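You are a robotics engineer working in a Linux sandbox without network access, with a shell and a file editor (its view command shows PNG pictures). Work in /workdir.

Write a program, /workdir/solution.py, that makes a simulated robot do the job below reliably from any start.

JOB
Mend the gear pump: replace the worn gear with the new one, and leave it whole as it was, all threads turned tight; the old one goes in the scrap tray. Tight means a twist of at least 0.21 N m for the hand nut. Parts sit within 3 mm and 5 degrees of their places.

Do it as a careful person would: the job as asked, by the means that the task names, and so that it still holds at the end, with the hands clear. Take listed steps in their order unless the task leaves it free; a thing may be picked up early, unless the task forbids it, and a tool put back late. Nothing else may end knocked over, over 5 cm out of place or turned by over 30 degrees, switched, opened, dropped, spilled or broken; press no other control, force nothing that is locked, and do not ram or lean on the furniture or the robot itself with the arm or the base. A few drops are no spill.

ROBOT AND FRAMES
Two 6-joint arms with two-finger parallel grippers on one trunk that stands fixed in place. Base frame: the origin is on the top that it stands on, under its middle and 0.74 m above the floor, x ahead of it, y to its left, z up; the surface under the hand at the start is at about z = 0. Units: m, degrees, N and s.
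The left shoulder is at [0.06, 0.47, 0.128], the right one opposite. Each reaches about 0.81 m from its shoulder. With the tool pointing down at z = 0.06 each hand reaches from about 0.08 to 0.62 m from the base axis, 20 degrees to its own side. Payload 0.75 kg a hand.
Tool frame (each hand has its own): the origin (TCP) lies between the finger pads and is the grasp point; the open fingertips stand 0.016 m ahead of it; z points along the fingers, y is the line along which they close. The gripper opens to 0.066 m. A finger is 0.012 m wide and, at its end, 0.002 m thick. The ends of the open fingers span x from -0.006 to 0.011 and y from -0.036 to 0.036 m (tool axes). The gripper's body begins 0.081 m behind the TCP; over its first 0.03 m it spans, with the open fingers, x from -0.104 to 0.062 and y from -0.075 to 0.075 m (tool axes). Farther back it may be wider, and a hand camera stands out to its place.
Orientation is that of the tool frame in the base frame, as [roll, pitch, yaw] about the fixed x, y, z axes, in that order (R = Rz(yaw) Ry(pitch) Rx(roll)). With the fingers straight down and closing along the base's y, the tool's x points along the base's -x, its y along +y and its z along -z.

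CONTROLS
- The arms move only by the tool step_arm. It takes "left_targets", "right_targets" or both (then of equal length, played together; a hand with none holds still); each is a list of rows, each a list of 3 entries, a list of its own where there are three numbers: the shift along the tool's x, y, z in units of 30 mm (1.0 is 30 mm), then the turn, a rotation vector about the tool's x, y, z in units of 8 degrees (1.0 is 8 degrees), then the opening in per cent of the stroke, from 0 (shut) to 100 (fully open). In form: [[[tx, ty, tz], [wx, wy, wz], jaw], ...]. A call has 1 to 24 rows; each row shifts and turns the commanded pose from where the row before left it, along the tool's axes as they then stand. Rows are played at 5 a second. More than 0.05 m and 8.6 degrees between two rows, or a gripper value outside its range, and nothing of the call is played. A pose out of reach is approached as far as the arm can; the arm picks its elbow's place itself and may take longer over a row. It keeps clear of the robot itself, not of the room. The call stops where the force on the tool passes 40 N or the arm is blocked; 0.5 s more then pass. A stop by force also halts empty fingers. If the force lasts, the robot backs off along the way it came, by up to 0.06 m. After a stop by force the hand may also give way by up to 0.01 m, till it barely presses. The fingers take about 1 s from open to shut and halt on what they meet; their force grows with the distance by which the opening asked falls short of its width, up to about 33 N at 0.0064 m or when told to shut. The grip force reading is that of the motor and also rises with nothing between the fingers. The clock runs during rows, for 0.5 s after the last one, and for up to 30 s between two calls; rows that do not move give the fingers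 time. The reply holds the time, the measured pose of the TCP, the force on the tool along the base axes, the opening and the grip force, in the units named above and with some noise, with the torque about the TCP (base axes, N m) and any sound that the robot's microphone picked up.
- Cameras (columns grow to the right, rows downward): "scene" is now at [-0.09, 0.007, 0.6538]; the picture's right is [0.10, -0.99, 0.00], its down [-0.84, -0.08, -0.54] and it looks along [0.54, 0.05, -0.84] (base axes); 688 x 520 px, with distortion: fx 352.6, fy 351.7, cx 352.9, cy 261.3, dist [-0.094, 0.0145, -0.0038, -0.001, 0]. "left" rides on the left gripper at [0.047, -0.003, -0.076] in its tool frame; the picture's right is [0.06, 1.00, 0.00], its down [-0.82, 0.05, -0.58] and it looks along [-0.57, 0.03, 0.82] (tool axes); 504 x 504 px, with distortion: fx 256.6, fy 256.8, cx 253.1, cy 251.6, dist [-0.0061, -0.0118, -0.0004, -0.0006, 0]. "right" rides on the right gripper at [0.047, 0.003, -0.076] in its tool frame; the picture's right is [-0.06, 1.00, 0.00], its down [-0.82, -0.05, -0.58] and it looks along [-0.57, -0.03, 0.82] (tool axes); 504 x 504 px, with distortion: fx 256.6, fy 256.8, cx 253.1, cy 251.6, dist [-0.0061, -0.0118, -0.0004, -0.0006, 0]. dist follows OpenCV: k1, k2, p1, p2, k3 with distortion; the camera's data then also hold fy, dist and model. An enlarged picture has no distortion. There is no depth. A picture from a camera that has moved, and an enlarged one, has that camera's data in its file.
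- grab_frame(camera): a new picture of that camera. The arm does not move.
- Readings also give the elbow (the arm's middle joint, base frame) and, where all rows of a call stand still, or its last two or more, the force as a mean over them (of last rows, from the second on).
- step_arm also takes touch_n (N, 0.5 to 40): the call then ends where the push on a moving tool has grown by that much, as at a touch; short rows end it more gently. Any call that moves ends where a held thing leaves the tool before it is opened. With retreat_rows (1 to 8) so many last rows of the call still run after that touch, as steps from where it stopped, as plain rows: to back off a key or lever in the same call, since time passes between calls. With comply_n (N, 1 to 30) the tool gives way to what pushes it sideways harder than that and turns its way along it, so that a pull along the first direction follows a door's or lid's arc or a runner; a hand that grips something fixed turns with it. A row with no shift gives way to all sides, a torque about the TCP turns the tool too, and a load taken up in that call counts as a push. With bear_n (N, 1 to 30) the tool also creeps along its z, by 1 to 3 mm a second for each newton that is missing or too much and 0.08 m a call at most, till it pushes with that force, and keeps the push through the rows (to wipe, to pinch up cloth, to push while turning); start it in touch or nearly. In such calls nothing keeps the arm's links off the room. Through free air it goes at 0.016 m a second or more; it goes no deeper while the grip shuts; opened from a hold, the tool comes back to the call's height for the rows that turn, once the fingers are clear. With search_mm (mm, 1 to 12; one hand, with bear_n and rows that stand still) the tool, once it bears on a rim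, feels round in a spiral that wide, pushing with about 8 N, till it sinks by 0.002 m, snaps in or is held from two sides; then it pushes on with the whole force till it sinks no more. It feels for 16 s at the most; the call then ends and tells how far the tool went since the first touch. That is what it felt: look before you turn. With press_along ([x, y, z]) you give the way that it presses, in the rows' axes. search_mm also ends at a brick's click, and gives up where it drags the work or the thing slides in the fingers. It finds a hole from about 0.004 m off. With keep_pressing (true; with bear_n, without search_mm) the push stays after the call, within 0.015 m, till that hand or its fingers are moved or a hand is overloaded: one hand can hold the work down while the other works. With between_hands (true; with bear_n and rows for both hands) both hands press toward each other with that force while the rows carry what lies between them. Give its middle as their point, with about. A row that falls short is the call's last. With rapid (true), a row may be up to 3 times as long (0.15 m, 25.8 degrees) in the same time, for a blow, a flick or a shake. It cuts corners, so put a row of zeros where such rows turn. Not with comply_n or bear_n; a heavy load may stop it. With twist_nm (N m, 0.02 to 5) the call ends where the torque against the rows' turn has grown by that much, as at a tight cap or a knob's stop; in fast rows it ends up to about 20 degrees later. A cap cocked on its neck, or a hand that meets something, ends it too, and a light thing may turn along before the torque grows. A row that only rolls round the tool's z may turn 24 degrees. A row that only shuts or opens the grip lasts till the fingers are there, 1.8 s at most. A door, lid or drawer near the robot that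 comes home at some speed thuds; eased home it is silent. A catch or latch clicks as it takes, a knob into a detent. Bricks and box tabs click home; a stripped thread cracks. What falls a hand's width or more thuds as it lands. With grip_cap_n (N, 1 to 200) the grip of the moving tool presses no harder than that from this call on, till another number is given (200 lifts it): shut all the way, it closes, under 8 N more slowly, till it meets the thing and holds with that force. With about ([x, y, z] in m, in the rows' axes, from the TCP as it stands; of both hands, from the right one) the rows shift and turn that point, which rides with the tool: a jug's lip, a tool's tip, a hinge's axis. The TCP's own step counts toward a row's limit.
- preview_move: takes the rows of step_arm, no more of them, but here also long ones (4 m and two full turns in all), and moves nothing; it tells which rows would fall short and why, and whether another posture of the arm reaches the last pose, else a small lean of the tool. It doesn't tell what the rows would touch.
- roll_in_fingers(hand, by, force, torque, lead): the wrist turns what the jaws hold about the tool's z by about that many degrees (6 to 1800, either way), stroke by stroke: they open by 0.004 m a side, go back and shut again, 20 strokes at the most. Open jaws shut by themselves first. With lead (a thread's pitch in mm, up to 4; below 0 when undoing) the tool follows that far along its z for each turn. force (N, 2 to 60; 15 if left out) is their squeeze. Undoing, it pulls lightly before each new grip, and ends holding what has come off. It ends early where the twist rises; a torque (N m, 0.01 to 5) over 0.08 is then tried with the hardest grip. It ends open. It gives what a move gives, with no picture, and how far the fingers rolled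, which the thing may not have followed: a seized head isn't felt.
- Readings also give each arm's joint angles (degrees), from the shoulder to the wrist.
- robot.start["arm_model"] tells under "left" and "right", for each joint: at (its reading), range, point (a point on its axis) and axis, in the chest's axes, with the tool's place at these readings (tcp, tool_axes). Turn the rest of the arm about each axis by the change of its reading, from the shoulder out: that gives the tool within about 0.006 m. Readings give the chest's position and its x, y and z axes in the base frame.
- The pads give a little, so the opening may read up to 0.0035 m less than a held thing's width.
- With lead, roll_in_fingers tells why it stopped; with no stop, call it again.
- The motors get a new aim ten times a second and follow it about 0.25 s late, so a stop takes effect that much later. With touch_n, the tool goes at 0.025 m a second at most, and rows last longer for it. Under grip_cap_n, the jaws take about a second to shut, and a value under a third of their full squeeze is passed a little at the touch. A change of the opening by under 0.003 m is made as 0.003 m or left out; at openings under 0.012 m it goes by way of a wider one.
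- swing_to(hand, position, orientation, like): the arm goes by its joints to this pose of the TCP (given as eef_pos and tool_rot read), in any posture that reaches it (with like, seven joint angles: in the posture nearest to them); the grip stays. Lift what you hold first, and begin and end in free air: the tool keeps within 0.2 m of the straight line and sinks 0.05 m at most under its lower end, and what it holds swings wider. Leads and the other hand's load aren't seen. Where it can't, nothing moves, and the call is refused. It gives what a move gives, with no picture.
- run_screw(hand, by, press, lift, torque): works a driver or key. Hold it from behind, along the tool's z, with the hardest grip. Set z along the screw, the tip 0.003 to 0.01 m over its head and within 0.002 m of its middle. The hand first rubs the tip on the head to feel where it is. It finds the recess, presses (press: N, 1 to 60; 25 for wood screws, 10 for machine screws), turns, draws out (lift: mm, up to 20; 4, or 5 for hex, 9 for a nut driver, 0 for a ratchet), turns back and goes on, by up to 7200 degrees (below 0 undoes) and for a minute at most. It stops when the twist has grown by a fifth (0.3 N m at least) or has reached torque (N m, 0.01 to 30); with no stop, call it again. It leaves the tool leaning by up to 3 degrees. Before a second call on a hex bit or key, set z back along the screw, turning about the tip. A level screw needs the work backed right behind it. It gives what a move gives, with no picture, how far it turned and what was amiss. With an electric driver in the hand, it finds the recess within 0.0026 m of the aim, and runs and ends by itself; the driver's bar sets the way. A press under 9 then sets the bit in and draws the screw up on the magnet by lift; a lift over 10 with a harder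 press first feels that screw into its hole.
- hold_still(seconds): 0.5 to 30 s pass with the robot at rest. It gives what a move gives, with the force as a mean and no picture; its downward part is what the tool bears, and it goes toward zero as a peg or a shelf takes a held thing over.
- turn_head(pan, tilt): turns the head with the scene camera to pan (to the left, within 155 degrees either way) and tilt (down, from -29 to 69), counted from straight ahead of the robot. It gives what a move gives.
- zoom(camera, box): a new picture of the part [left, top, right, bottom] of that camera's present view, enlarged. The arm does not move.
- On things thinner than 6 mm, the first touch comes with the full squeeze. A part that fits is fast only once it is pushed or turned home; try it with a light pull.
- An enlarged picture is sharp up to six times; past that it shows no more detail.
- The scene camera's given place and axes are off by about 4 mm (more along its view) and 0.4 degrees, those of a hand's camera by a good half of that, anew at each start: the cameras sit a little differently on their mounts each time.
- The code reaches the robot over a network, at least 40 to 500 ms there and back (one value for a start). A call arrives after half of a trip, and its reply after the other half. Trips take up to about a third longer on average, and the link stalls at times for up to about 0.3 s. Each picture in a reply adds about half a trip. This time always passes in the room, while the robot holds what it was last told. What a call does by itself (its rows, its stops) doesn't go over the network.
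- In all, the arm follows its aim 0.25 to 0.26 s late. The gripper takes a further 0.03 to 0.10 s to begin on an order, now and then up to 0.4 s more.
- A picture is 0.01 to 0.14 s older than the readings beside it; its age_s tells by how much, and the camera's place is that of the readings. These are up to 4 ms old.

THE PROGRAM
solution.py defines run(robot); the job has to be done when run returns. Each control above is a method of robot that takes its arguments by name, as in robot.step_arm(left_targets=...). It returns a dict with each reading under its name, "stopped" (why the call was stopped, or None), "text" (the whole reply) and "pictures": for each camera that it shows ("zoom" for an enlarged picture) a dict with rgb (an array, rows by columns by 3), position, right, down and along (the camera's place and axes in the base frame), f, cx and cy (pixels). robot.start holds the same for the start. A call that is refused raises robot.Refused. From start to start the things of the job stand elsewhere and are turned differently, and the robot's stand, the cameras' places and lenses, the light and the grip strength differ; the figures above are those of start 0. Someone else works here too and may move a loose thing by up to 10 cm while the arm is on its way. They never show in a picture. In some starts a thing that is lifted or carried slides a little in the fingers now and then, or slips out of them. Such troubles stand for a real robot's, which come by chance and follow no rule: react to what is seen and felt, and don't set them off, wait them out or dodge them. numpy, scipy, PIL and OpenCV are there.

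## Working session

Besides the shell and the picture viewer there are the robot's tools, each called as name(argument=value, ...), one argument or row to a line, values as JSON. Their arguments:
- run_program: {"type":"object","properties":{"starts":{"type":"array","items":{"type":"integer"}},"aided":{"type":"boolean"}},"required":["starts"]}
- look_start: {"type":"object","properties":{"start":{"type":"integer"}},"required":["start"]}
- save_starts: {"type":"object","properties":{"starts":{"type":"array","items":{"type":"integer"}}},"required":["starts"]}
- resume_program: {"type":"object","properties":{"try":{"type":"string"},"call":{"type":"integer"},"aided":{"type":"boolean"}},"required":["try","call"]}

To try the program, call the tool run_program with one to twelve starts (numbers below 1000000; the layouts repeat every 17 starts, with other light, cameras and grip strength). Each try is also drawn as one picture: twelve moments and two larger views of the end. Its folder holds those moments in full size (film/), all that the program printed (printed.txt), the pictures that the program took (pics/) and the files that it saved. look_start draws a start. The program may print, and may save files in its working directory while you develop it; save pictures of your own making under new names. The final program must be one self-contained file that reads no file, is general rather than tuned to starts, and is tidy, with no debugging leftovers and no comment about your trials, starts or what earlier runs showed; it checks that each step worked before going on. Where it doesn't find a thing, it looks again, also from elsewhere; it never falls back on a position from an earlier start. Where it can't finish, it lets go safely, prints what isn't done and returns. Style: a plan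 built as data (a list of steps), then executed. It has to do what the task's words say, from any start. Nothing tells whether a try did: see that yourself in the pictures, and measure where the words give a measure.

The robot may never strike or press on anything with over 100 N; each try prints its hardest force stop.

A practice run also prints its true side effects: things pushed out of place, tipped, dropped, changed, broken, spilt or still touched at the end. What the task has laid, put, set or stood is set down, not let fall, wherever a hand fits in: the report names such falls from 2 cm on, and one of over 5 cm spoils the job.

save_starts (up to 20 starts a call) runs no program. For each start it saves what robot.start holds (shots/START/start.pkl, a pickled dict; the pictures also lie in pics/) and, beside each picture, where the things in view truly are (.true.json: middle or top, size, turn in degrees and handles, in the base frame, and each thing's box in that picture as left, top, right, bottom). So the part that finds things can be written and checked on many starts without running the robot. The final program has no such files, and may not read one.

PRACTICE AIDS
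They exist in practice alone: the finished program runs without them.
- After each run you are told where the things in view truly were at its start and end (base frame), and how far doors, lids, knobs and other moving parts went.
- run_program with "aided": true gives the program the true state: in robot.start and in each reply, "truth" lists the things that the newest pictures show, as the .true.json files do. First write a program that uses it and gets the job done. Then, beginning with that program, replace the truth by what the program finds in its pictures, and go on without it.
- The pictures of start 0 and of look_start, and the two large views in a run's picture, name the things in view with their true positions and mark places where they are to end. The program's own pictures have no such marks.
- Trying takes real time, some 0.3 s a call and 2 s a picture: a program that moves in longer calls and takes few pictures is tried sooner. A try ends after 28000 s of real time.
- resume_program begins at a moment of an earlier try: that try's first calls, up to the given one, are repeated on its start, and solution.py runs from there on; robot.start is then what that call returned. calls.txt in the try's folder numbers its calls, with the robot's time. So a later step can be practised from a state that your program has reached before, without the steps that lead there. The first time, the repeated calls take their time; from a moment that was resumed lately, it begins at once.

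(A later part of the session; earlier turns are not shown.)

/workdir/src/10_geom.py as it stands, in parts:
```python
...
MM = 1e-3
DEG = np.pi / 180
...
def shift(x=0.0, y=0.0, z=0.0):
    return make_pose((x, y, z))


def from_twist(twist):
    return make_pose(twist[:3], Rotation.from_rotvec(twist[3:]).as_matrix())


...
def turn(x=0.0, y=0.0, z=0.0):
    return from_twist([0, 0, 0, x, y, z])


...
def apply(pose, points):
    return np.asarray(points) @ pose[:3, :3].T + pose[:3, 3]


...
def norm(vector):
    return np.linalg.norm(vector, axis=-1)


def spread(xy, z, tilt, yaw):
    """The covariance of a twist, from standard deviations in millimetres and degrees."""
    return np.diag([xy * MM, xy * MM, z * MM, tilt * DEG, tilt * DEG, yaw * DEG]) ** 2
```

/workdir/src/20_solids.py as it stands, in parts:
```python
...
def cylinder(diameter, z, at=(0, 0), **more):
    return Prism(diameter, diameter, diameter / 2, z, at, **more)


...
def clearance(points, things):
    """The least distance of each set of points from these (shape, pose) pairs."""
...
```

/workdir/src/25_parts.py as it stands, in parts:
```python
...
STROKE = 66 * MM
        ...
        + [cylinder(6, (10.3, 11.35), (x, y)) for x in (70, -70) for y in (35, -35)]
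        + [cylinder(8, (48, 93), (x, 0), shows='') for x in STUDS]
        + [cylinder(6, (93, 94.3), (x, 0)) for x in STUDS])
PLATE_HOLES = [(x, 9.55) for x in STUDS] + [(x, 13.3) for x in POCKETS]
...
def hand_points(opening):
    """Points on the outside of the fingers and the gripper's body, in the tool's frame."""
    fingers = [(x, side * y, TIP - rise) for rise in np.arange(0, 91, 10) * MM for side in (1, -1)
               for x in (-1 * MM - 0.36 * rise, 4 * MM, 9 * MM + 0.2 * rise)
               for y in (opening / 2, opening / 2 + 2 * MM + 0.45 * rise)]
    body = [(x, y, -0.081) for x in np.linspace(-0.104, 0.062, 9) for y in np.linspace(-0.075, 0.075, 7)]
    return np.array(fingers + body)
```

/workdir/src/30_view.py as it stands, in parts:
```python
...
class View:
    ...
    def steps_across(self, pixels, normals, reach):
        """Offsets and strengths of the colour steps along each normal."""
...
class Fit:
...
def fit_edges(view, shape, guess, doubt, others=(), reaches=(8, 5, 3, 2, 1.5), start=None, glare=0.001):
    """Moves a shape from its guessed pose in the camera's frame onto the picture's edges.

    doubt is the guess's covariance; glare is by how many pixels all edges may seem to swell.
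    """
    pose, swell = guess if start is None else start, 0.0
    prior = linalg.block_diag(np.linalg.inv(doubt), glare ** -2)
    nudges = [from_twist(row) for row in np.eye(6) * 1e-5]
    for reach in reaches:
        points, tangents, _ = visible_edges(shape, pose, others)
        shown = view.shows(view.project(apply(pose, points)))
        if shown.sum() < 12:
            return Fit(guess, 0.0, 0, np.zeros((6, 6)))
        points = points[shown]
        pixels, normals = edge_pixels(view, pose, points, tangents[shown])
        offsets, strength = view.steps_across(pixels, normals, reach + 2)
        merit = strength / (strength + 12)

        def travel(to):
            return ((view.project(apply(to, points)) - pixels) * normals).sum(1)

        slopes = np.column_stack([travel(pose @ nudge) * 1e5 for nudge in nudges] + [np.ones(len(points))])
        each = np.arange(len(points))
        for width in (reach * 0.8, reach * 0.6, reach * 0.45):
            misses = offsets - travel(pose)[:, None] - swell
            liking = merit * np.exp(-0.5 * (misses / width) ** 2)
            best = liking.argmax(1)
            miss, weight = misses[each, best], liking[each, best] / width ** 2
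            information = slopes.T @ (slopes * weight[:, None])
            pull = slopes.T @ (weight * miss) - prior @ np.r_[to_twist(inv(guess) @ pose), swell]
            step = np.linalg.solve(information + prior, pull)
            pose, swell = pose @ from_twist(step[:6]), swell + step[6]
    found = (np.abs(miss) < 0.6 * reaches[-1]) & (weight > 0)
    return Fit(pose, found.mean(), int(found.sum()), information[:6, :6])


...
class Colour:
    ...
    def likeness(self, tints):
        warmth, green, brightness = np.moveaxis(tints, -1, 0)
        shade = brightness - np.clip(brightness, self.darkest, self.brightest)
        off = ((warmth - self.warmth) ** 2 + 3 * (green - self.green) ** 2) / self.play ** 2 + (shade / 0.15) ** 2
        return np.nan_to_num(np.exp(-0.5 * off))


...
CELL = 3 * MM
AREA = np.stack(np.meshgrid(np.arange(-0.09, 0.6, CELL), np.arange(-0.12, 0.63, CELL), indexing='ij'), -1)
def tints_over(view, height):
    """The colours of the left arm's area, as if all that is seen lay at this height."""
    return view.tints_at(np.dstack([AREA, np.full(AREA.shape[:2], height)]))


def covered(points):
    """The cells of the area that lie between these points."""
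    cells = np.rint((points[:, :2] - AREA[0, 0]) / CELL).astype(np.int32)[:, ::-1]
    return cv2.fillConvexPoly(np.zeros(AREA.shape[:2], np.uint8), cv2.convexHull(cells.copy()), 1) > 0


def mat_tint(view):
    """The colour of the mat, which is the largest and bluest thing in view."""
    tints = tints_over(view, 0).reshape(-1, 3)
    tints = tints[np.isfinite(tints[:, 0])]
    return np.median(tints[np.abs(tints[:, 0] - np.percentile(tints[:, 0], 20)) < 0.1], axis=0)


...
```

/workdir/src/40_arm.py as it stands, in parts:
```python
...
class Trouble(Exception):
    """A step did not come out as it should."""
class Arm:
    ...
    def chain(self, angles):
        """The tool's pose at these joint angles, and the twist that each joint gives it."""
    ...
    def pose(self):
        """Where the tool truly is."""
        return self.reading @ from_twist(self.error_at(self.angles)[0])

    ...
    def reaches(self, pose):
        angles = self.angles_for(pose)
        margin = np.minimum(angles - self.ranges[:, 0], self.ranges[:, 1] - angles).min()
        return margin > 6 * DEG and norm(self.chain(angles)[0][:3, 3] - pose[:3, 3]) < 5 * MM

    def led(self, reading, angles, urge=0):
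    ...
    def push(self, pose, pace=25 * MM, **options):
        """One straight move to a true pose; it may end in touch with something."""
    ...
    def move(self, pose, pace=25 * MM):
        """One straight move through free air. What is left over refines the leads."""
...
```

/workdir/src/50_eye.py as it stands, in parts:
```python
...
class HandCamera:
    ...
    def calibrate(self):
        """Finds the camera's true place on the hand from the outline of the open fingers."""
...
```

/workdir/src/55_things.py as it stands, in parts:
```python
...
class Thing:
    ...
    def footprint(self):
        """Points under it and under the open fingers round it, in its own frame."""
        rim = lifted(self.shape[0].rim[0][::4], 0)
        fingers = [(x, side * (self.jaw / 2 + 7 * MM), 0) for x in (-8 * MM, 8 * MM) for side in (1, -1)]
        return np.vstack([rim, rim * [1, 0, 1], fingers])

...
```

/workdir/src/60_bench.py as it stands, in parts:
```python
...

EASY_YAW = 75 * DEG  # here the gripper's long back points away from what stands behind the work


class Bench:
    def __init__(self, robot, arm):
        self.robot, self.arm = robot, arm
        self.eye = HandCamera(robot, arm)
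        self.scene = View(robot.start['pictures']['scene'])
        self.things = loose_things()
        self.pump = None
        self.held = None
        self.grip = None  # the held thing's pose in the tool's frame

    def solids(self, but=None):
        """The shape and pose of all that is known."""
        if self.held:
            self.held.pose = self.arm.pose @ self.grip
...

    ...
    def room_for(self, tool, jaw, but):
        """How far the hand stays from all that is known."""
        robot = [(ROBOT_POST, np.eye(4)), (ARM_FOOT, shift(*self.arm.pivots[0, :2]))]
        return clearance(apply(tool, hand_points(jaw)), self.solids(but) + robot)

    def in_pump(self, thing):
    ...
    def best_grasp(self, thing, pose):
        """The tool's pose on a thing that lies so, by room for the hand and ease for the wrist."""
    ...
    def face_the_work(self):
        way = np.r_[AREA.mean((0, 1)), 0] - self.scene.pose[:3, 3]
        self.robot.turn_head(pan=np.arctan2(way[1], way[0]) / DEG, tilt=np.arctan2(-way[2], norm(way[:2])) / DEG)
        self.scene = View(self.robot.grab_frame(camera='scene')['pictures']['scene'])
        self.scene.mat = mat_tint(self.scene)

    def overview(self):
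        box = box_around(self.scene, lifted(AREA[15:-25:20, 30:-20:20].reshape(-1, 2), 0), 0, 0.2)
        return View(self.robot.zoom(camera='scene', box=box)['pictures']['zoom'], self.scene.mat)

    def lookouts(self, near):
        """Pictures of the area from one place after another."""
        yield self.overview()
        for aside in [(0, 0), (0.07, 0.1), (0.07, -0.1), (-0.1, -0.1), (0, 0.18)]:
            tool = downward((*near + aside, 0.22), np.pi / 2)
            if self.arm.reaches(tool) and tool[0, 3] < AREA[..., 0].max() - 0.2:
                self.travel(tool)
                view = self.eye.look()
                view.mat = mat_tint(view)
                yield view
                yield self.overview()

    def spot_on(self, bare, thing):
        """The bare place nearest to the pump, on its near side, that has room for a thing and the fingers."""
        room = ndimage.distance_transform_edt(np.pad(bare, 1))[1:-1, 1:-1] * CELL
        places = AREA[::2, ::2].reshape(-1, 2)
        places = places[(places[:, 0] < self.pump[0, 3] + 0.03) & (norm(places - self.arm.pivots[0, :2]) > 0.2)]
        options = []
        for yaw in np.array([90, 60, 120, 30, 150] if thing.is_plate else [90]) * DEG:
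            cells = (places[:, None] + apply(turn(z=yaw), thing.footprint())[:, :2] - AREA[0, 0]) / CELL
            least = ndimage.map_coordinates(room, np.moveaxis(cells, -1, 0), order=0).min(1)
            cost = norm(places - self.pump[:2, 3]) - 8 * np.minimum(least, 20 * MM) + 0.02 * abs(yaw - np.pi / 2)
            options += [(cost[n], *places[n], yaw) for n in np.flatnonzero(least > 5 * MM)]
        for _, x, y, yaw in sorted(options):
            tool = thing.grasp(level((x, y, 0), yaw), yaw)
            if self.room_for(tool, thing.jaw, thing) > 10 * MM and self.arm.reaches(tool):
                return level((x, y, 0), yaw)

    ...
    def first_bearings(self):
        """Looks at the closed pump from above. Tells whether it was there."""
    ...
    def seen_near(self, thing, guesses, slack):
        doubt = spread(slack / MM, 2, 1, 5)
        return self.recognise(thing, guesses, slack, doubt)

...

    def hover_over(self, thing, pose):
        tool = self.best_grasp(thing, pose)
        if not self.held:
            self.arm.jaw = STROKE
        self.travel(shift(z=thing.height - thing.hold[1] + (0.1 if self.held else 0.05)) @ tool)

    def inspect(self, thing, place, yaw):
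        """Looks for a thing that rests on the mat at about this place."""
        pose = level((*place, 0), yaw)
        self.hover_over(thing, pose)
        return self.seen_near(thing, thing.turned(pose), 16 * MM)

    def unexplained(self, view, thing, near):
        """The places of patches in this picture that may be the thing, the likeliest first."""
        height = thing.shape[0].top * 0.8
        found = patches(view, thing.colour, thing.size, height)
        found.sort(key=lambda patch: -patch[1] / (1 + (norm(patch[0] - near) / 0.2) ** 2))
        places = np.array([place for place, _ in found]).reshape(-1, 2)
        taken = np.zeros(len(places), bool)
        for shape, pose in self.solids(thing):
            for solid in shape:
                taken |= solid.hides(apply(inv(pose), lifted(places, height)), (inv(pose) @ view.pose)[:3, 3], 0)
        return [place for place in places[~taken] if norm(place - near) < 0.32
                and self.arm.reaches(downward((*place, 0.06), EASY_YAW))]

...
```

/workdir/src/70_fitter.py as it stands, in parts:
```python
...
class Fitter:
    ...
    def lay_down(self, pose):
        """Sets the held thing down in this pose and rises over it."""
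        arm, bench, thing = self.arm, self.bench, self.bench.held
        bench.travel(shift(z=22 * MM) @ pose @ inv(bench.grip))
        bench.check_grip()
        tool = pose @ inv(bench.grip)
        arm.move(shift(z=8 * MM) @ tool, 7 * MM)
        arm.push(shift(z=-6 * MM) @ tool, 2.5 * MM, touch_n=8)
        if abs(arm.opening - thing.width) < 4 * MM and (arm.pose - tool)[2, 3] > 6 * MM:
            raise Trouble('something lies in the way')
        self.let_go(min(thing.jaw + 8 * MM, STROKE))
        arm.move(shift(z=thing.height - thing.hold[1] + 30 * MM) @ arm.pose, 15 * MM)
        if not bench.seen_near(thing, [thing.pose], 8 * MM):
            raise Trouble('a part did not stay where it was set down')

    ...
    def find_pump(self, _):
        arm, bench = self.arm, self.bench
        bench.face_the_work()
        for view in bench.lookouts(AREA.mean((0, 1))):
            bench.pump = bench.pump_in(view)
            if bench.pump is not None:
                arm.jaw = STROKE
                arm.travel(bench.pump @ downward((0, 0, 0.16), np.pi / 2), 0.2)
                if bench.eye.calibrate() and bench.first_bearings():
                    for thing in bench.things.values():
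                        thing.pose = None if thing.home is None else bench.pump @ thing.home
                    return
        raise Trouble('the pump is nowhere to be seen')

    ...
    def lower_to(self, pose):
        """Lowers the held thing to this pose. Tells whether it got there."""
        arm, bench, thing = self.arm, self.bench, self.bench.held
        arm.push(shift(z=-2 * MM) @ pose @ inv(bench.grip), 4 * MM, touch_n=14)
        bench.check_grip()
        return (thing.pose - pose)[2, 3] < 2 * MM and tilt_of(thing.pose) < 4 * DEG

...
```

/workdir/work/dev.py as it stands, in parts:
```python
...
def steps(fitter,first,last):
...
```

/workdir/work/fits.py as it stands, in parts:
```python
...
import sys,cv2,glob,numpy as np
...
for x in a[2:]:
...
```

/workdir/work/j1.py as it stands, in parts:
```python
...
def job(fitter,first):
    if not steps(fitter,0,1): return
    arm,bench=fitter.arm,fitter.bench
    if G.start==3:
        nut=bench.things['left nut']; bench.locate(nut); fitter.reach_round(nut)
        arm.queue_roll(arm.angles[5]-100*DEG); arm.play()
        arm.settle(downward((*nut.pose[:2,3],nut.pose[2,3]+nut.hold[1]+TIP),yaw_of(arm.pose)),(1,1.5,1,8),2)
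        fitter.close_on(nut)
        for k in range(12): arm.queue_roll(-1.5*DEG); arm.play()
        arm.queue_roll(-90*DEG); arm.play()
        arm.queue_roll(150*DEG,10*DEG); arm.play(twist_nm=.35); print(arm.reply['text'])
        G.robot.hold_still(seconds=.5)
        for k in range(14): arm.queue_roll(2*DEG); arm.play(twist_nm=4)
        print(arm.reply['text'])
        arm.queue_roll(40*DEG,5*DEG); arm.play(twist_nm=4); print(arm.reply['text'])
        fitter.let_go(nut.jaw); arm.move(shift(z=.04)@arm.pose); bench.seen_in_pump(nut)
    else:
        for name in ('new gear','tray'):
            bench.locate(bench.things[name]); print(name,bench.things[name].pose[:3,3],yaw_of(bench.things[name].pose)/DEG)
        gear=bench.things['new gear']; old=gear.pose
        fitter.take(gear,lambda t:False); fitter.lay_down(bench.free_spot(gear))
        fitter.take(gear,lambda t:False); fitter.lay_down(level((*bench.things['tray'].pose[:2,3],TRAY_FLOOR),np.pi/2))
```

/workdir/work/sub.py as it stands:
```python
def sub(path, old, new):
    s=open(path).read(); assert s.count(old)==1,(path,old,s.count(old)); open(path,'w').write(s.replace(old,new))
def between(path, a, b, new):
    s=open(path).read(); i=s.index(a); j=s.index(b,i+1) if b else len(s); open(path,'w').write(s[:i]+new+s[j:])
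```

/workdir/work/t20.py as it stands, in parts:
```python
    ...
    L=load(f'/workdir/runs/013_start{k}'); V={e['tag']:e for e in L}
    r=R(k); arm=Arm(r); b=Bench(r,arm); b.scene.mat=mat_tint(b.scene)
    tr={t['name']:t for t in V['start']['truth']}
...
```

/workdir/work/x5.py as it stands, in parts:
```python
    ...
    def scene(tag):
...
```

View /workdir/work/a.png

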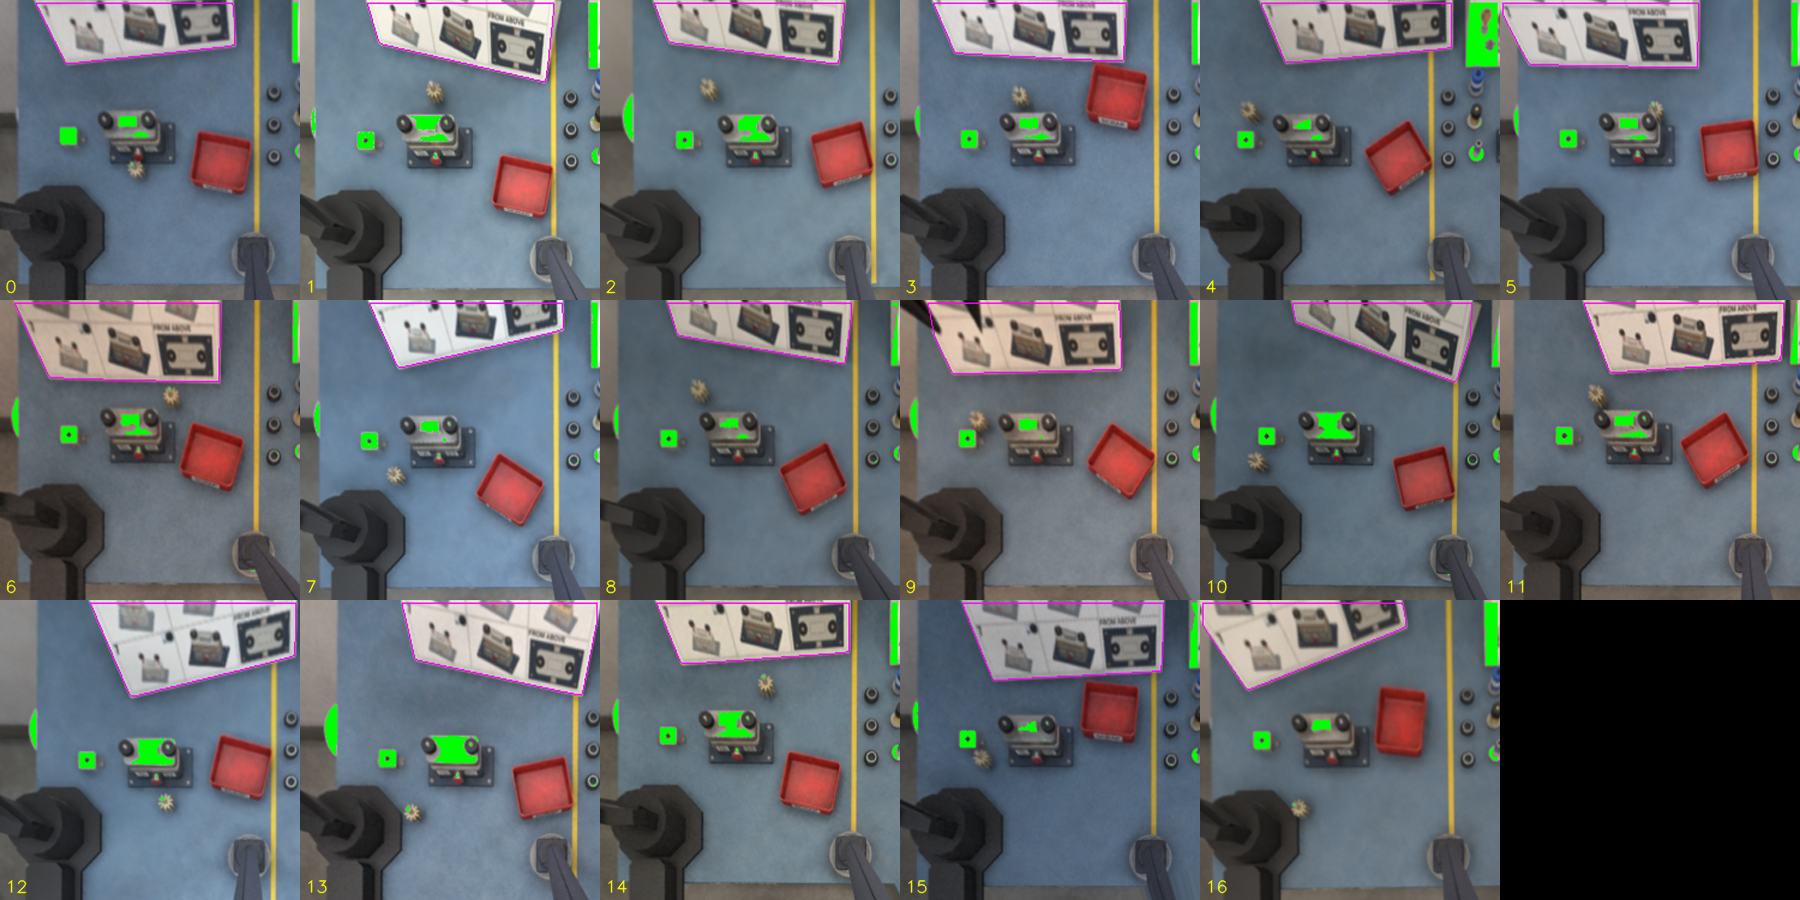

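```bash
cd /workdir; PYTHONPATH=work python3 - <<'E'
from sub import *
sub('src/30_view.py','''    nudges = [from_twist(row) for row in np.eye(6) * 1e-5]
    for reach in reaches:
''','''    nudges = [from_twist(row) for row in np.eye(6) * 1e-5]
    coarseness = max(1, view.focal[0] / norm(pose[:3, 3]) * 0.3 * MM)
    for reach in np.multiply(reaches, coarseness):
''')
sub('src/30_view.py','''offsets, strength = view.steps_across(pixels, normals, reach + 2)''','''offsets, strength = view.steps_across(pixels, normals, int(reach) + 3)''')
sub('src/30_view.py','''0.6 * reaches[-1])''','''0.6 * reach)''')
sub('src/30_view.py','''    doubt is the guess's covariance; glare is by how many pixels all edges may seem to swell.
''','''    doubt is the guess's covariance; glare is by how many pixels all edges may seem to swell.
    reaches are in pixels, or in steps of 0.3 mm where the picture is finer than the shapes are true.
''')
sub('src/30_view.py','''RED = ''','''PAPER = Colour(0.33, 0, 0.45, 2, 0.15)
RED = ''')
sub('src/30_view.py','''def mat_tint''','''def value_at(table, points):
    """Looks points up in a table over the area."""
    cells = (points[..., :2] - AREA[0, 0]) / CELL
    return ndimage.map_coordinates(table, np.moveaxis(cells, -1, 0), order=0, mode='nearest')


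def mat_tint''')
sub('src/60_bench.py','''        self.pump = None
''','''        self.pump = None
        self.leaflet_gap = None  # over the area: how far it is to the foot of the leaflet
''')
sub('src/60_bench.py','''        return clearance(apply(tool, hand_points(jaw)), self.solids(but) + robot)
''','''        hand = apply(tool, hand_points(jaw))
        leaflet = value_at(self.leaflet_gap, hand) + LEAFLET_LEAN * hand[:, 2] - 10 * MM
        return min(clearance(hand, self.solids(but) + robot), leaflet.min())
''')
sub('src/60_bench.py','''what stands behind the work
''','''the leaflet
LEAFLET_LEAN = 0.3
''')
sub('src/60_bench.py','''        self.scene.mat = mat_tint(self.scene)
''','''        self.scene.mat = mat_tint(self.scene)
        paper = ndimage.binary_closing(PAPER.likeness(tints_over(self.scene, 0)) > 0.4, iterations=2)
        labels = ndimage.label(paper)[0]
        sheet = labels == np.bincount(labels[paper], minlength=2)[1:].argmax() + 1
        sheet = covered(AREA[sheet]) if sheet.sum() > 1200 else AREA[..., 0] > AREA[..., 0].max() - CELL
        self.leaflet_gap = (ndimage.distance_transform_edt(~sheet) - ndimage.distance_transform_edt(sheet)) * CELL
''')
sub('src/60_bench.py','AREA[15:-25:20, 30:-20:20]','AREA[15:-45:20, 30:-20:20]')
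sub('src/60_bench.py','''            if self.arm.reaches(tool) and tool[0, 3] < AREA[..., 0].max() - 0.2:
''','''            if self.arm.reaches(tool) and value_at(self.leaflet_gap, tool[None, :3, 3])[0] > 0.06:
''')
sub('src/60_bench.py','''            cells = (places[:, None] + apply(turn(z=yaw), thing.footprint())[:, :2] - AREA[0, 0]) / CELL
            least = ndimage.map_coordinates(room, np.moveaxis(cells, -1, 0), order=0).min(1)
''','''            least = value_at(room, places[:, None] + apply(turn(z=yaw), thing.footprint())[:, :2]).min(1)
''')
sub('src/60_bench.py','''        taken = np.zeros(len(places), bool)
''','''        taken = value_at(self.leaflet_gap, places) < 10 * MM
''')
sub('src/60_bench.py','doubt = spread(slack / MM, 2, 1, 5)','doubt = spread(slack / MM, 4, 1.5, 5)')
between('src/60_bench.py','    def hover_over','    def inspect','''    def hover_over(self, thing, pose):
        """Takes the hand to where its camera has a good view of a thing that stands so."""
        if not self.held:
            self.arm.jaw = thing.jaw
        tool = shift(z=thing.height - thing.hold[1] + (0.11 if self.held else 0.04)) @ self.best_grasp(thing, pose)
        for _ in range(10):
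            if self.room_for(tool, STROKE, self.held) > 10 * MM:
                return self.travel(tool)
            tool = shift(z=10 * MM) @ tool
        raise Trouble('there is no room for the hand')

''')
sub('src/40_arm.py','''        return margin > 6 * DEG and norm(self.chain(angles)[0][:3, 3] - pose[:3, 3]) < 5 * MM
''','''        return (margin > 6 * DEG and norm(self.chain(angles)[0][:3, 3] - pose[:3, 3]) < 5 * MM
                and norm(pose[:2, 3] - self.pivots[0, :2]) > 0.14)
''')
sub('src/70_fitter.py','''        arm.move(shift(z=8 * MM) @ tool, 7 * MM)
        arm.push(shift(z=-6 * MM) @ tool, 2.5 * MM, touch_n=8)
        if abs(arm.opening - thing.width) < 4 * MM and (arm.pose - tool)[2, 3] > 6 * MM:
            raise Trouble('something lies in the way')
''','''        arm.move(shift(z=12 * MM) @ tool, 7 * MM)
        arm.push(shift(z=-12 * MM) @ tool, 2.5 * MM, touch_n=8)
''')
sub('src/70_fitter.py','shift(z=22 * MM) @ pose','shift(z=25 * MM) @ pose')
sub('src/70_fitter.py',"4 * MM, touch_n=14)","4 * MM, touch_n=22)")
sub('src/70_fitter.py','''                if bench.eye.calibrate() and bench.first_bearings():
''','''                if bench.eye.calibrate() and bench.first_bearings():
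''')
sub('src/25_parts.py','cylinder(8, (48, 93), (x, 0)','cylinder(8, (48, 91), (x, 0)')
sub('src/25_parts.py','cylinder(6, (93, 94.3), (x, 0)','cylinder(6, (93.5, 94.3), (x, 0)')
E
sed -i 's/^    if G.start==3:/    if G.start==5:/' work/j1.py; python3 - <<'E'
s=open('/workdir/work/j1.py').read(); s=s[:s.index('    else:')]+'    else: steps(fitter,1,99)\n'; open('/workdir/work/j1.py','w').write(s)
E
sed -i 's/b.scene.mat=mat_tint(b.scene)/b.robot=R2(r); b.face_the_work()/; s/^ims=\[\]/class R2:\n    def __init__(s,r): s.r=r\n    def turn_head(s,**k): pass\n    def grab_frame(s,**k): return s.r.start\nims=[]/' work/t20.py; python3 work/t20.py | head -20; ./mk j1
```

```text
0 pump [ 6.01 -2.1 ] 90.11285368985888 1.2s
   new gear [array([ 4., -5.]), array([ 76., 295.])] 0.0s
   tray [array([-2., -7.])] 0.0s
      left nut [0.25 0.38] 89.99999999999999 0.4s
      right nut [0.29 0.16] 89.99999999999999 0.4s
      cover [0.14 0.25] 89.99999999999999 0.1s
      bearing plate [0.05 0.27] 89.99999999999999 0.1s
      wear plate [0.1  0.13] 119.99999999999999 0.1s
1 pump [-4.78  4.65] 90.18504490502387 0.4s
   new gear [array([-5.,  6.]), array([-134.,  312.])] 0.0s
   tray [array([-13.,   0.])] 0.0s
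      left nut [0.26 0.16] 89.99999999999999 0.3s
      right nut [0.17 0.18] 89.99999999999999 0.3s
      cover [0.14 0.28] 89.99999999999999 0.1s
      bearing plate [0.05 0.27] 89.99999999999999 0.1s
      wear plate [0.04 0.15] 150.0 0.1s
2 pump [-2.4   7.63] 90.49614499297476 0.6s
   new gear [array([-3.,  9.]), array([-126.,  213.])] 0.0s
   tray [array([-10.,   7.])] 0.0s
      left nut [0.17 0.29] 89.99999999999999 0.3s
1563 solution.py
```

run_program(
  starts=[5,3,0,12],
  aided=true,
)

```text
start 5: the program ran to its end; ended at 63 s after 51 calls; force stops 0; side effects: none; picture: runs/015_start5/film.png
truly, at the start (base frame, m): new gear middle [0.323, 0.23, 0.025], turned 57.0 degrees; wear plate middle [0.26, 0.272, 0.052], turned -90.0 degrees; bearing plate middle [0.26, 0.272, 0.061], turned -90.0 degrees; pump cover middle [0.26, 0.272, 0.077], turned -90.0 degrees; hand nut middle [0.26, 0.318, 0.084], turned -90.0 degrees; hand nut middle [0.26, 0.226, 0.084], turned -90.0 degrees; scrap tray top [0.239, 0.055, 0.004], turned -83.0 degrees; stirrer gland middle [0.262, -0.669, 0.077], turned -90.0 degrees; stem thermometer middle [0.2, -0.669, 0.049], turned -90.0 degrees; leaflet middle [0.536, 0.34, 0.133], turned -91.0 degrees; leaflet middle [0.539, -0.308, 0.133], turned -90.0 degrees; scrap tray middle [0.239, 0.055, 0.018], turned -83.0 degrees
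truly, at the end (base frame, m): new gear middle [0.323, 0.23, 0.025], turned 57.0 degrees; wear plate middle [0.26, 0.272, 0.052], turned -90.0 degrees; bearing plate middle [0.26, 0.272, 0.061], turned -90.0 degrees; pump cover middle [0.26, 0.272, 0.076], turned -90.0 degrees; hand nut middle [0.26, 0.318, 0.083], turned -125.0 degrees; hand nut middle [0.26, 0.226, 0.084], turned -90.0 degrees; scrap tray top [0.239, 0.055, 0.004], turned -83.0 degrees; leaflet middle [0.536, 0.34, 0.133], turned -91.0 degrees; scrap tray middle [0.239, 0.055, 0.018], turned -83.0 degrees; stirrer gland middle [0.262, -0.669, 0.077], turned -90.0 degrees; stem thermometer middle [0.2, -0.669, 0.049], turned -90.0 degrees; leaflet middle [0.539, -0.308, 0.133], turned -90.0 degrees; centring ring middle [0.226, -0.052, 0.007], turned -90.0 degrees; centring ring middle [0.298, -0.052, 0.007], turned -90.0 degrees; centring ring middle [0.37, -0.052, 0.007], turned -90.0 degrees
 at call 7
t: 40.3
left_eef_pos: [0.2595, 0.3176, 0.0999]
left_tool_rot: [-179.8, -1.3, -160.5]
left_contact_force: [-1.8, 1.7, 0.3]
left_moment: [-0.05, 0.08, -0.48]
left_opening: 0.0279
left_grasp_force: 32.7
left_joint angles: [36.4, -14.1, 0.0, 130.6, 1.4, 64.1, 55.2]
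left_elbow: [0.048, 0.479, 0.433]
right_eef_pos: [0.3009, -0.4696, 0.326]
right_tool_rot: [-179.8, -0.5, -179.8]
right_contact_force: [-0.5, 0.0, -1.3]
right_moment: [0.05, -0.03, 0.0]
right_opening: 0.066
right_grasp_force: 0.1
right_joint angles: [0.2, -19.1, 0.0, 90.7, -0.2, 108.9, -0.1]
right_elbow: [0.018, -0.47, 0.431]
left joints allow a turn about the tool's z of: [230.0, -110.0]
chest position: [0.0002, -0.0001, 0.1281]
chest axes: [[1.0, 0.0, 0.0], [0.0, 1.0, 0.0], [0.0, 0.0, 1.0]]
head pan, tilt: [31.3, 56.6]
stopped in row 15 (left hand): the torque grew by the amount asked; the commanded pose is now the measured one
t: 55.9
left_eef_pos: [0.2558, 0.3174, 0.1]
left_tool_rot: [-179.1, -2.0, 176.5]
left_contact_force: [-5.7, 0.4, 2.1]
left_moment: [0.08, -0.18, 0.74]
left_opening: 0.0284
left_grasp_force: 32.7
left_joint angles: [36.4, -14.2, 0.0, 130.7, 2.1, 64.8, 31.9]
left_elbow: [0.047, 0.4789, 0.433]
right_eef_pos: [0.301, -0.4697, 0.3259]
right_tool_rot: [-179.8, -0.5, -179.8]
right_contact_force: [0.8, -0.9, -0.4]
right_moment: [0.04, 0.03, 0.03]
right_opening: 0.066
right_grasp_force: 0.0
right_joint angles: [0.2, -19.1, 0.0, 90.7, -0.2, 108.9, -0.1]
right_elbow: [0.018, -0.47, 0.431]
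left joints allow a turn about the tool's z of: [200.0, -140.0]
chest position: [0.0002, -0.0001, 0.1281]
chest axes: [[1.0, 0.0, 0.0], [0.0, 1.0, 0.0001], [0.0, -0.0001, 1.0]]
head pan, tilt: [31.3, 56.6]
t: 58.4
left_eef_pos: [0.2539, 0.322, 0.0997]
left_tool_rot: [-178.0, -2.1, 136.9]
left_contact_force: [-10.4, 5.9, 13.4]
left_moment: [-0.05, -0.37, 0.83]
left_opening: 0.0271
left_grasp_force: 32.9
left_joint angles: [35.9, -14.3, 0.0, 130.8, 1.9, 65.9, -8.0]
left_elbow: [0.047, 0.48, 0.4329]
right_eef_pos: [0.301, -0.4696, 0.3259]
right_tool_rot: [-179.8, -0.5, -179.8]
right_contact_force: [0.1, 0.3, 0.4]
right_moment: [0.0, 0.01, 0.03]
right_opening: 0.066
right_grasp_force: 0.0
right_joint angles: [0.2, -19.1, 0.0, 90.7, -0.2, 108.9, -0.1]
right_elbow: [0.018, -0.47, 0.431]
left joints allow a turn about the tool's z of: [160.0, -180.0]
chest position: [0.0002, -0.0001, 0.1281]
chest axes: [[1.0, 0.0, 0.0002], [0.0, 1.0, 0.0001], [-0.0002, -0.0001, 1.0]]
head pan, tilt: [31.3, 56.6]

start 3: the program ran to its end; ended at 230 s after 125 calls; force stops 0; side effects: none; picture: runs/015_start3/film.png
truly, at the start (base frame, m): new gear middle [0.355, 0.317, 0.025], turned 89.0 degrees; wear plate middle [0.26, 0.272, 0.052], turned -90.0 degrees; bearing plate middle [0.26, 0.272, 0.061], turned -90.0 degrees; pump cover middle [0.26, 0.272, 0.077], turned -90.0 degrees; hand nut middle [0.26, 0.318, 0.084], turned -90.0 degrees; hand nut middle [0.26, 0.226, 0.084], turned -90.0 degrees; scrap tray top [0.357, 0.085, 0.004], turned -101.0 degrees; stirrer gland middle [0.262, -0.669, 0.077], turned -90.0 degrees; stem thermometer middle [0.2, -0.669, 0.049], turned -90.0 degrees; leaflet middle [0.539, -0.308, 0.133], turned -90.0 degrees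; leaflet middle [0.556, 0.274, 0.133], turned -93.0 degrees
truly, at the end (base frame, m): new gear middle [0.355, 0.317, 0.025], turned 89.0 degrees; wear plate middle [0.26, 0.272, 0.052], turned -90.0 degrees; bearing plate middle [0.26, 0.272, 0.061], turned -90.0 degrees; pump cover middle [0.26, 0.272, 0.077], turned -90.0 degrees; hand nut middle [0.246, 0.383, 0.009], turned -168.0 degrees; hand nut middle [0.162, 0.144, 0.009], turned -146.0 degrees; scrap tray top [0.357, 0.085, 0.004], turned -101.0 degrees; stirrer gland middle [0.262, -0.669, 0.077], turned -90.0 degrees; stem thermometer middle [0.2, -0.669, 0.049], turned -90.0 degrees; thermometer pocket middle [0.138, -0.669, 0.05], turned -90.0 degrees; leaflet middle [0.556, 0.274, 0.133], turned -93.0 degrees; leaflet middle [0.539, -0.308, 0.133], turned -90.0 degrees; paddle stirrer middle [0.475, -0.765, 0.09], turned -90.0 degrees; scrap tray middle [0.357, 0.085, 0.018], turned -101.0 degrees
step 0 find the pump ok call 6 t 5.3 real 14
   checkpoint 1 at call 7
step 1 unscrew the left nut ok call 30 t 74.5 real 192
   checkpoint 2 at call 30
step 2 set the left nut aside ok call 40 t 89.0 real 236
   checkpoint 3 at call 41
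step 3 unscrew the right nut ok call 68 t 161.8 real 414
   checkpoint 4 at call 68
step 4 set the right nut aside ok call 78 t 176.3 real 452
   checkpoint 5 at call 79
step 5 lift off the cover ok call 82 t 181.0 real 462
   checkpoint 6 at call 83
lift off the bearing plate: a part is nowhere to be seen
lift off the bearing plate: a part is nowhere to be seen
step 6 lift off the bearing plate FAILED call 125 t 229.2 real 562

start 0: the program ran to its end; ended at 225 s after 130 calls; force stops 0; side effects: none; picture: runs/015_start0/film.png
truly, at the start (base frame, m): new gear middle [0.191, 0.278, 0.025], turned -36.0 degrees; wear plate middle [0.26, 0.272, 0.052], turned -90.0 degrees; bearing plate middle [0.26, 0.272, 0.061], turned -90.0 degrees; pump cover middle [0.26, 0.272, 0.077], turned -90.0 degrees; hand nut middle [0.26, 0.318, 0.084], turned -90.0 degrees; hand nut middle [0.26, 0.226, 0.084], turned -90.0 degrees; scrap tray top [0.206, 0.076, 0.004], turned -100.0 degrees; stirrer gland middle [0.262, -0.669, 0.077], turned -90.0 degrees; stem thermometer middle [0.2, -0.669, 0.049], turned -90.0 degrees; leaflet middle [0.556, 0.26, 0.133], turned -84.0 degrees; leaflet middle [0.539, -0.308, 0.133], turned -90.0 degrees; paddle stirrer middle [0.475, -0.765, 0.09], turned -90.0 degrees; scrap tray middle [0.206, 0.076, 0.018], turned -100.0 degrees
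truly, at the end (base frame, m): new gear middle [0.191, 0.278, 0.025], turned -36.0 degrees; wear plate middle [0.26, 0.272, 0.052], turned -90.0 degrees; bearing plate middle [0.26, 0.272, 0.061], turned -90.0 degrees; pump cover middle [0.26, 0.272, 0.077], turned -90.0 degrees; hand nut middle [0.245, 0.383, 0.009], turned -168.0 degrees; hand nut middle [0.26, 0.169, 0.009], turned -147.0 degrees; scrap tray top [0.206, 0.076, 0.004], turned -100.0 degrees; stirrer gland middle [0.262, -0.669, 0.077], turned -90.0 degrees; stem thermometer middle [0.2, -0.669, 0.049], turned -90.0 degrees; thermometer pocket middle [0.138, -0.669, 0.05], turned -90.0 degrees; leaflet middle [0.539, -0.308, 0.133], turned -90.0 degrees; leaflet middle [0.556, 0.26, 0.133], turned -84.0 degrees; paddle stirrer middle [0.475, -0.765, 0.09], turned -90.0 degrees; scrap tray middle [0.206, 0.076, 0.018], turned -100.0 degrees
step 0 find the pump ok call 6 t 5.2 real 14
   checkpoint 1 at call 7
step 1 unscrew the left nut ok call 32 t 75.0 real 189
   checkpoint 2 at call 32
step 2 set the left nut aside ok call 42 t 89.4 real 235
   checkpoint 3 at call 43
step 3 unscrew the right nut ok call 73 t 163.3 real 412
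   checkpoint 4 at call 73
step 4 set the right nut aside ok call 83 t 177.3 real 449
   checkpoint 5 at call 84
step 5 lift off the cover ok call 87 t 181.5 real 458
   checkpoint 6 at call 88
lift off the bearing plate: a part is nowhere to be seen
lift off the bearing plate: a part is nowhere to be seen
step 6 lift off the bearing plate FAILED call 130 t 224.1 real 554

start 12: the program ran to its end; ended at 254 s after 125 calls; force stops 0; side effects: none; picture: runs/015_start12/film.png
truly, at the start (base frame, m): new gear middle [0.122, 0.2, 0.025], turned -38.0 degrees; wear plate middle [0.21, 0.222, 0.052], turned -90.0 degrees; bearing plate middle [0.21, 0.222, 0.061], turned -90.0 degrees; pump cover middle [0.21, 0.222, 0.077], turned -90.0 degrees; hand nut middle [0.21, 0.268, 0.084], turned -90.0 degrees; hand nut middle [0.21, 0.176, 0.084], turned -90.0 degrees; scrap tray top [0.202, 0.021, 0.004], turned -104.0 degrees; leaflet middle [0.489, -0.358, 0.133], turned -90.0 degrees; stirrer gland middle [0.212, -0.719, 0.077], turned -90.0 degrees; stem thermometer middle [0.15, -0.719, 0.049], turned -90.0 degrees; leaflet middle [0.511, 0.115, 0.133], turned -76.0 degrees; vacuum sensor middle [0.34, -0.172, 0.026], turned -90.0 degrees; vent plug middle [0.265, -0.168, 0.024], turned -90.0 degrees; hose nozzle middle [0.19, -0.172, 0.024], turned -90.0 degrees; paddle stirrer middle [0.425, -0.815, 0.09], turned -90.0 degrees
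truly, at the end (base frame, m): new gear middle [0.122, 0.2, 0.025], turned -38.0 degrees; wear plate middle [0.21, 0.222, 0.052], turned -90.0 degrees; bearing plate middle [0.21, 0.222, 0.061], turned -90.0 degrees; pump cover middle [0.21, 0.222, 0.077], turned -90.0 degrees; hand nut middle [0.213, 0.333, 0.009], turned -134.0 degrees; hand nut middle [0.213, 0.118, 0.009], turned -139.0 degrees; scrap tray top [0.202, 0.021, 0.004], turned -104.0 degrees; leaflet middle [0.489, -0.358, 0.133], turned -90.0 degrees; stirrer gland middle [0.212, -0.719, 0.077], turned -90.0 degrees; stem thermometer middle [0.15, -0.719, 0.049], turned -90.0 degrees; thermometer pocket middle [0.088, -0.719, 0.05], turned -90.0 degrees; vacuum sensor middle [0.34, -0.172, 0.026], turned -90.0 degrees; vent plug middle [0.265, -0.168, 0.024], turned -90.0 degrees; leaflet middle [0.511, 0.115, 0.133], turned -76.0 degrees; hose nozzle middle [0.19, -0.172, 0.024], turned -90.0 degrees; scrap tray middle [0.202, 0.021, 0.018], turned -104.0 degrees
step 0 find the pump ok call 6 t 6.3 real 18
   checkpoint 1 at call 7
step 1 unscrew the left nut ok call 32 t 83.2 real 218
   checkpoint 2 at call 32
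step 2 set the left nut aside ok call 42 t 99.7 real 267
   checkpoint 3 at call 43
step 3 unscrew the right nut ok call 72 t 180.9 real 477
   checkpoint 4 at call 72
step 4 set the right nut aside ok call 82 t 196.7 real 525
   checkpoint 5 at call 83
step 5 lift off the cover ok call 86 t 201.7 real 536
   checkpoint 6 at call 87
lift off the bearing plate: a part is nowhere to be seen
lift off the bearing plate: a part is nowhere to be seen
step 6 lift off the bearing plate FAILED call 125 t 252.3 real 649
```

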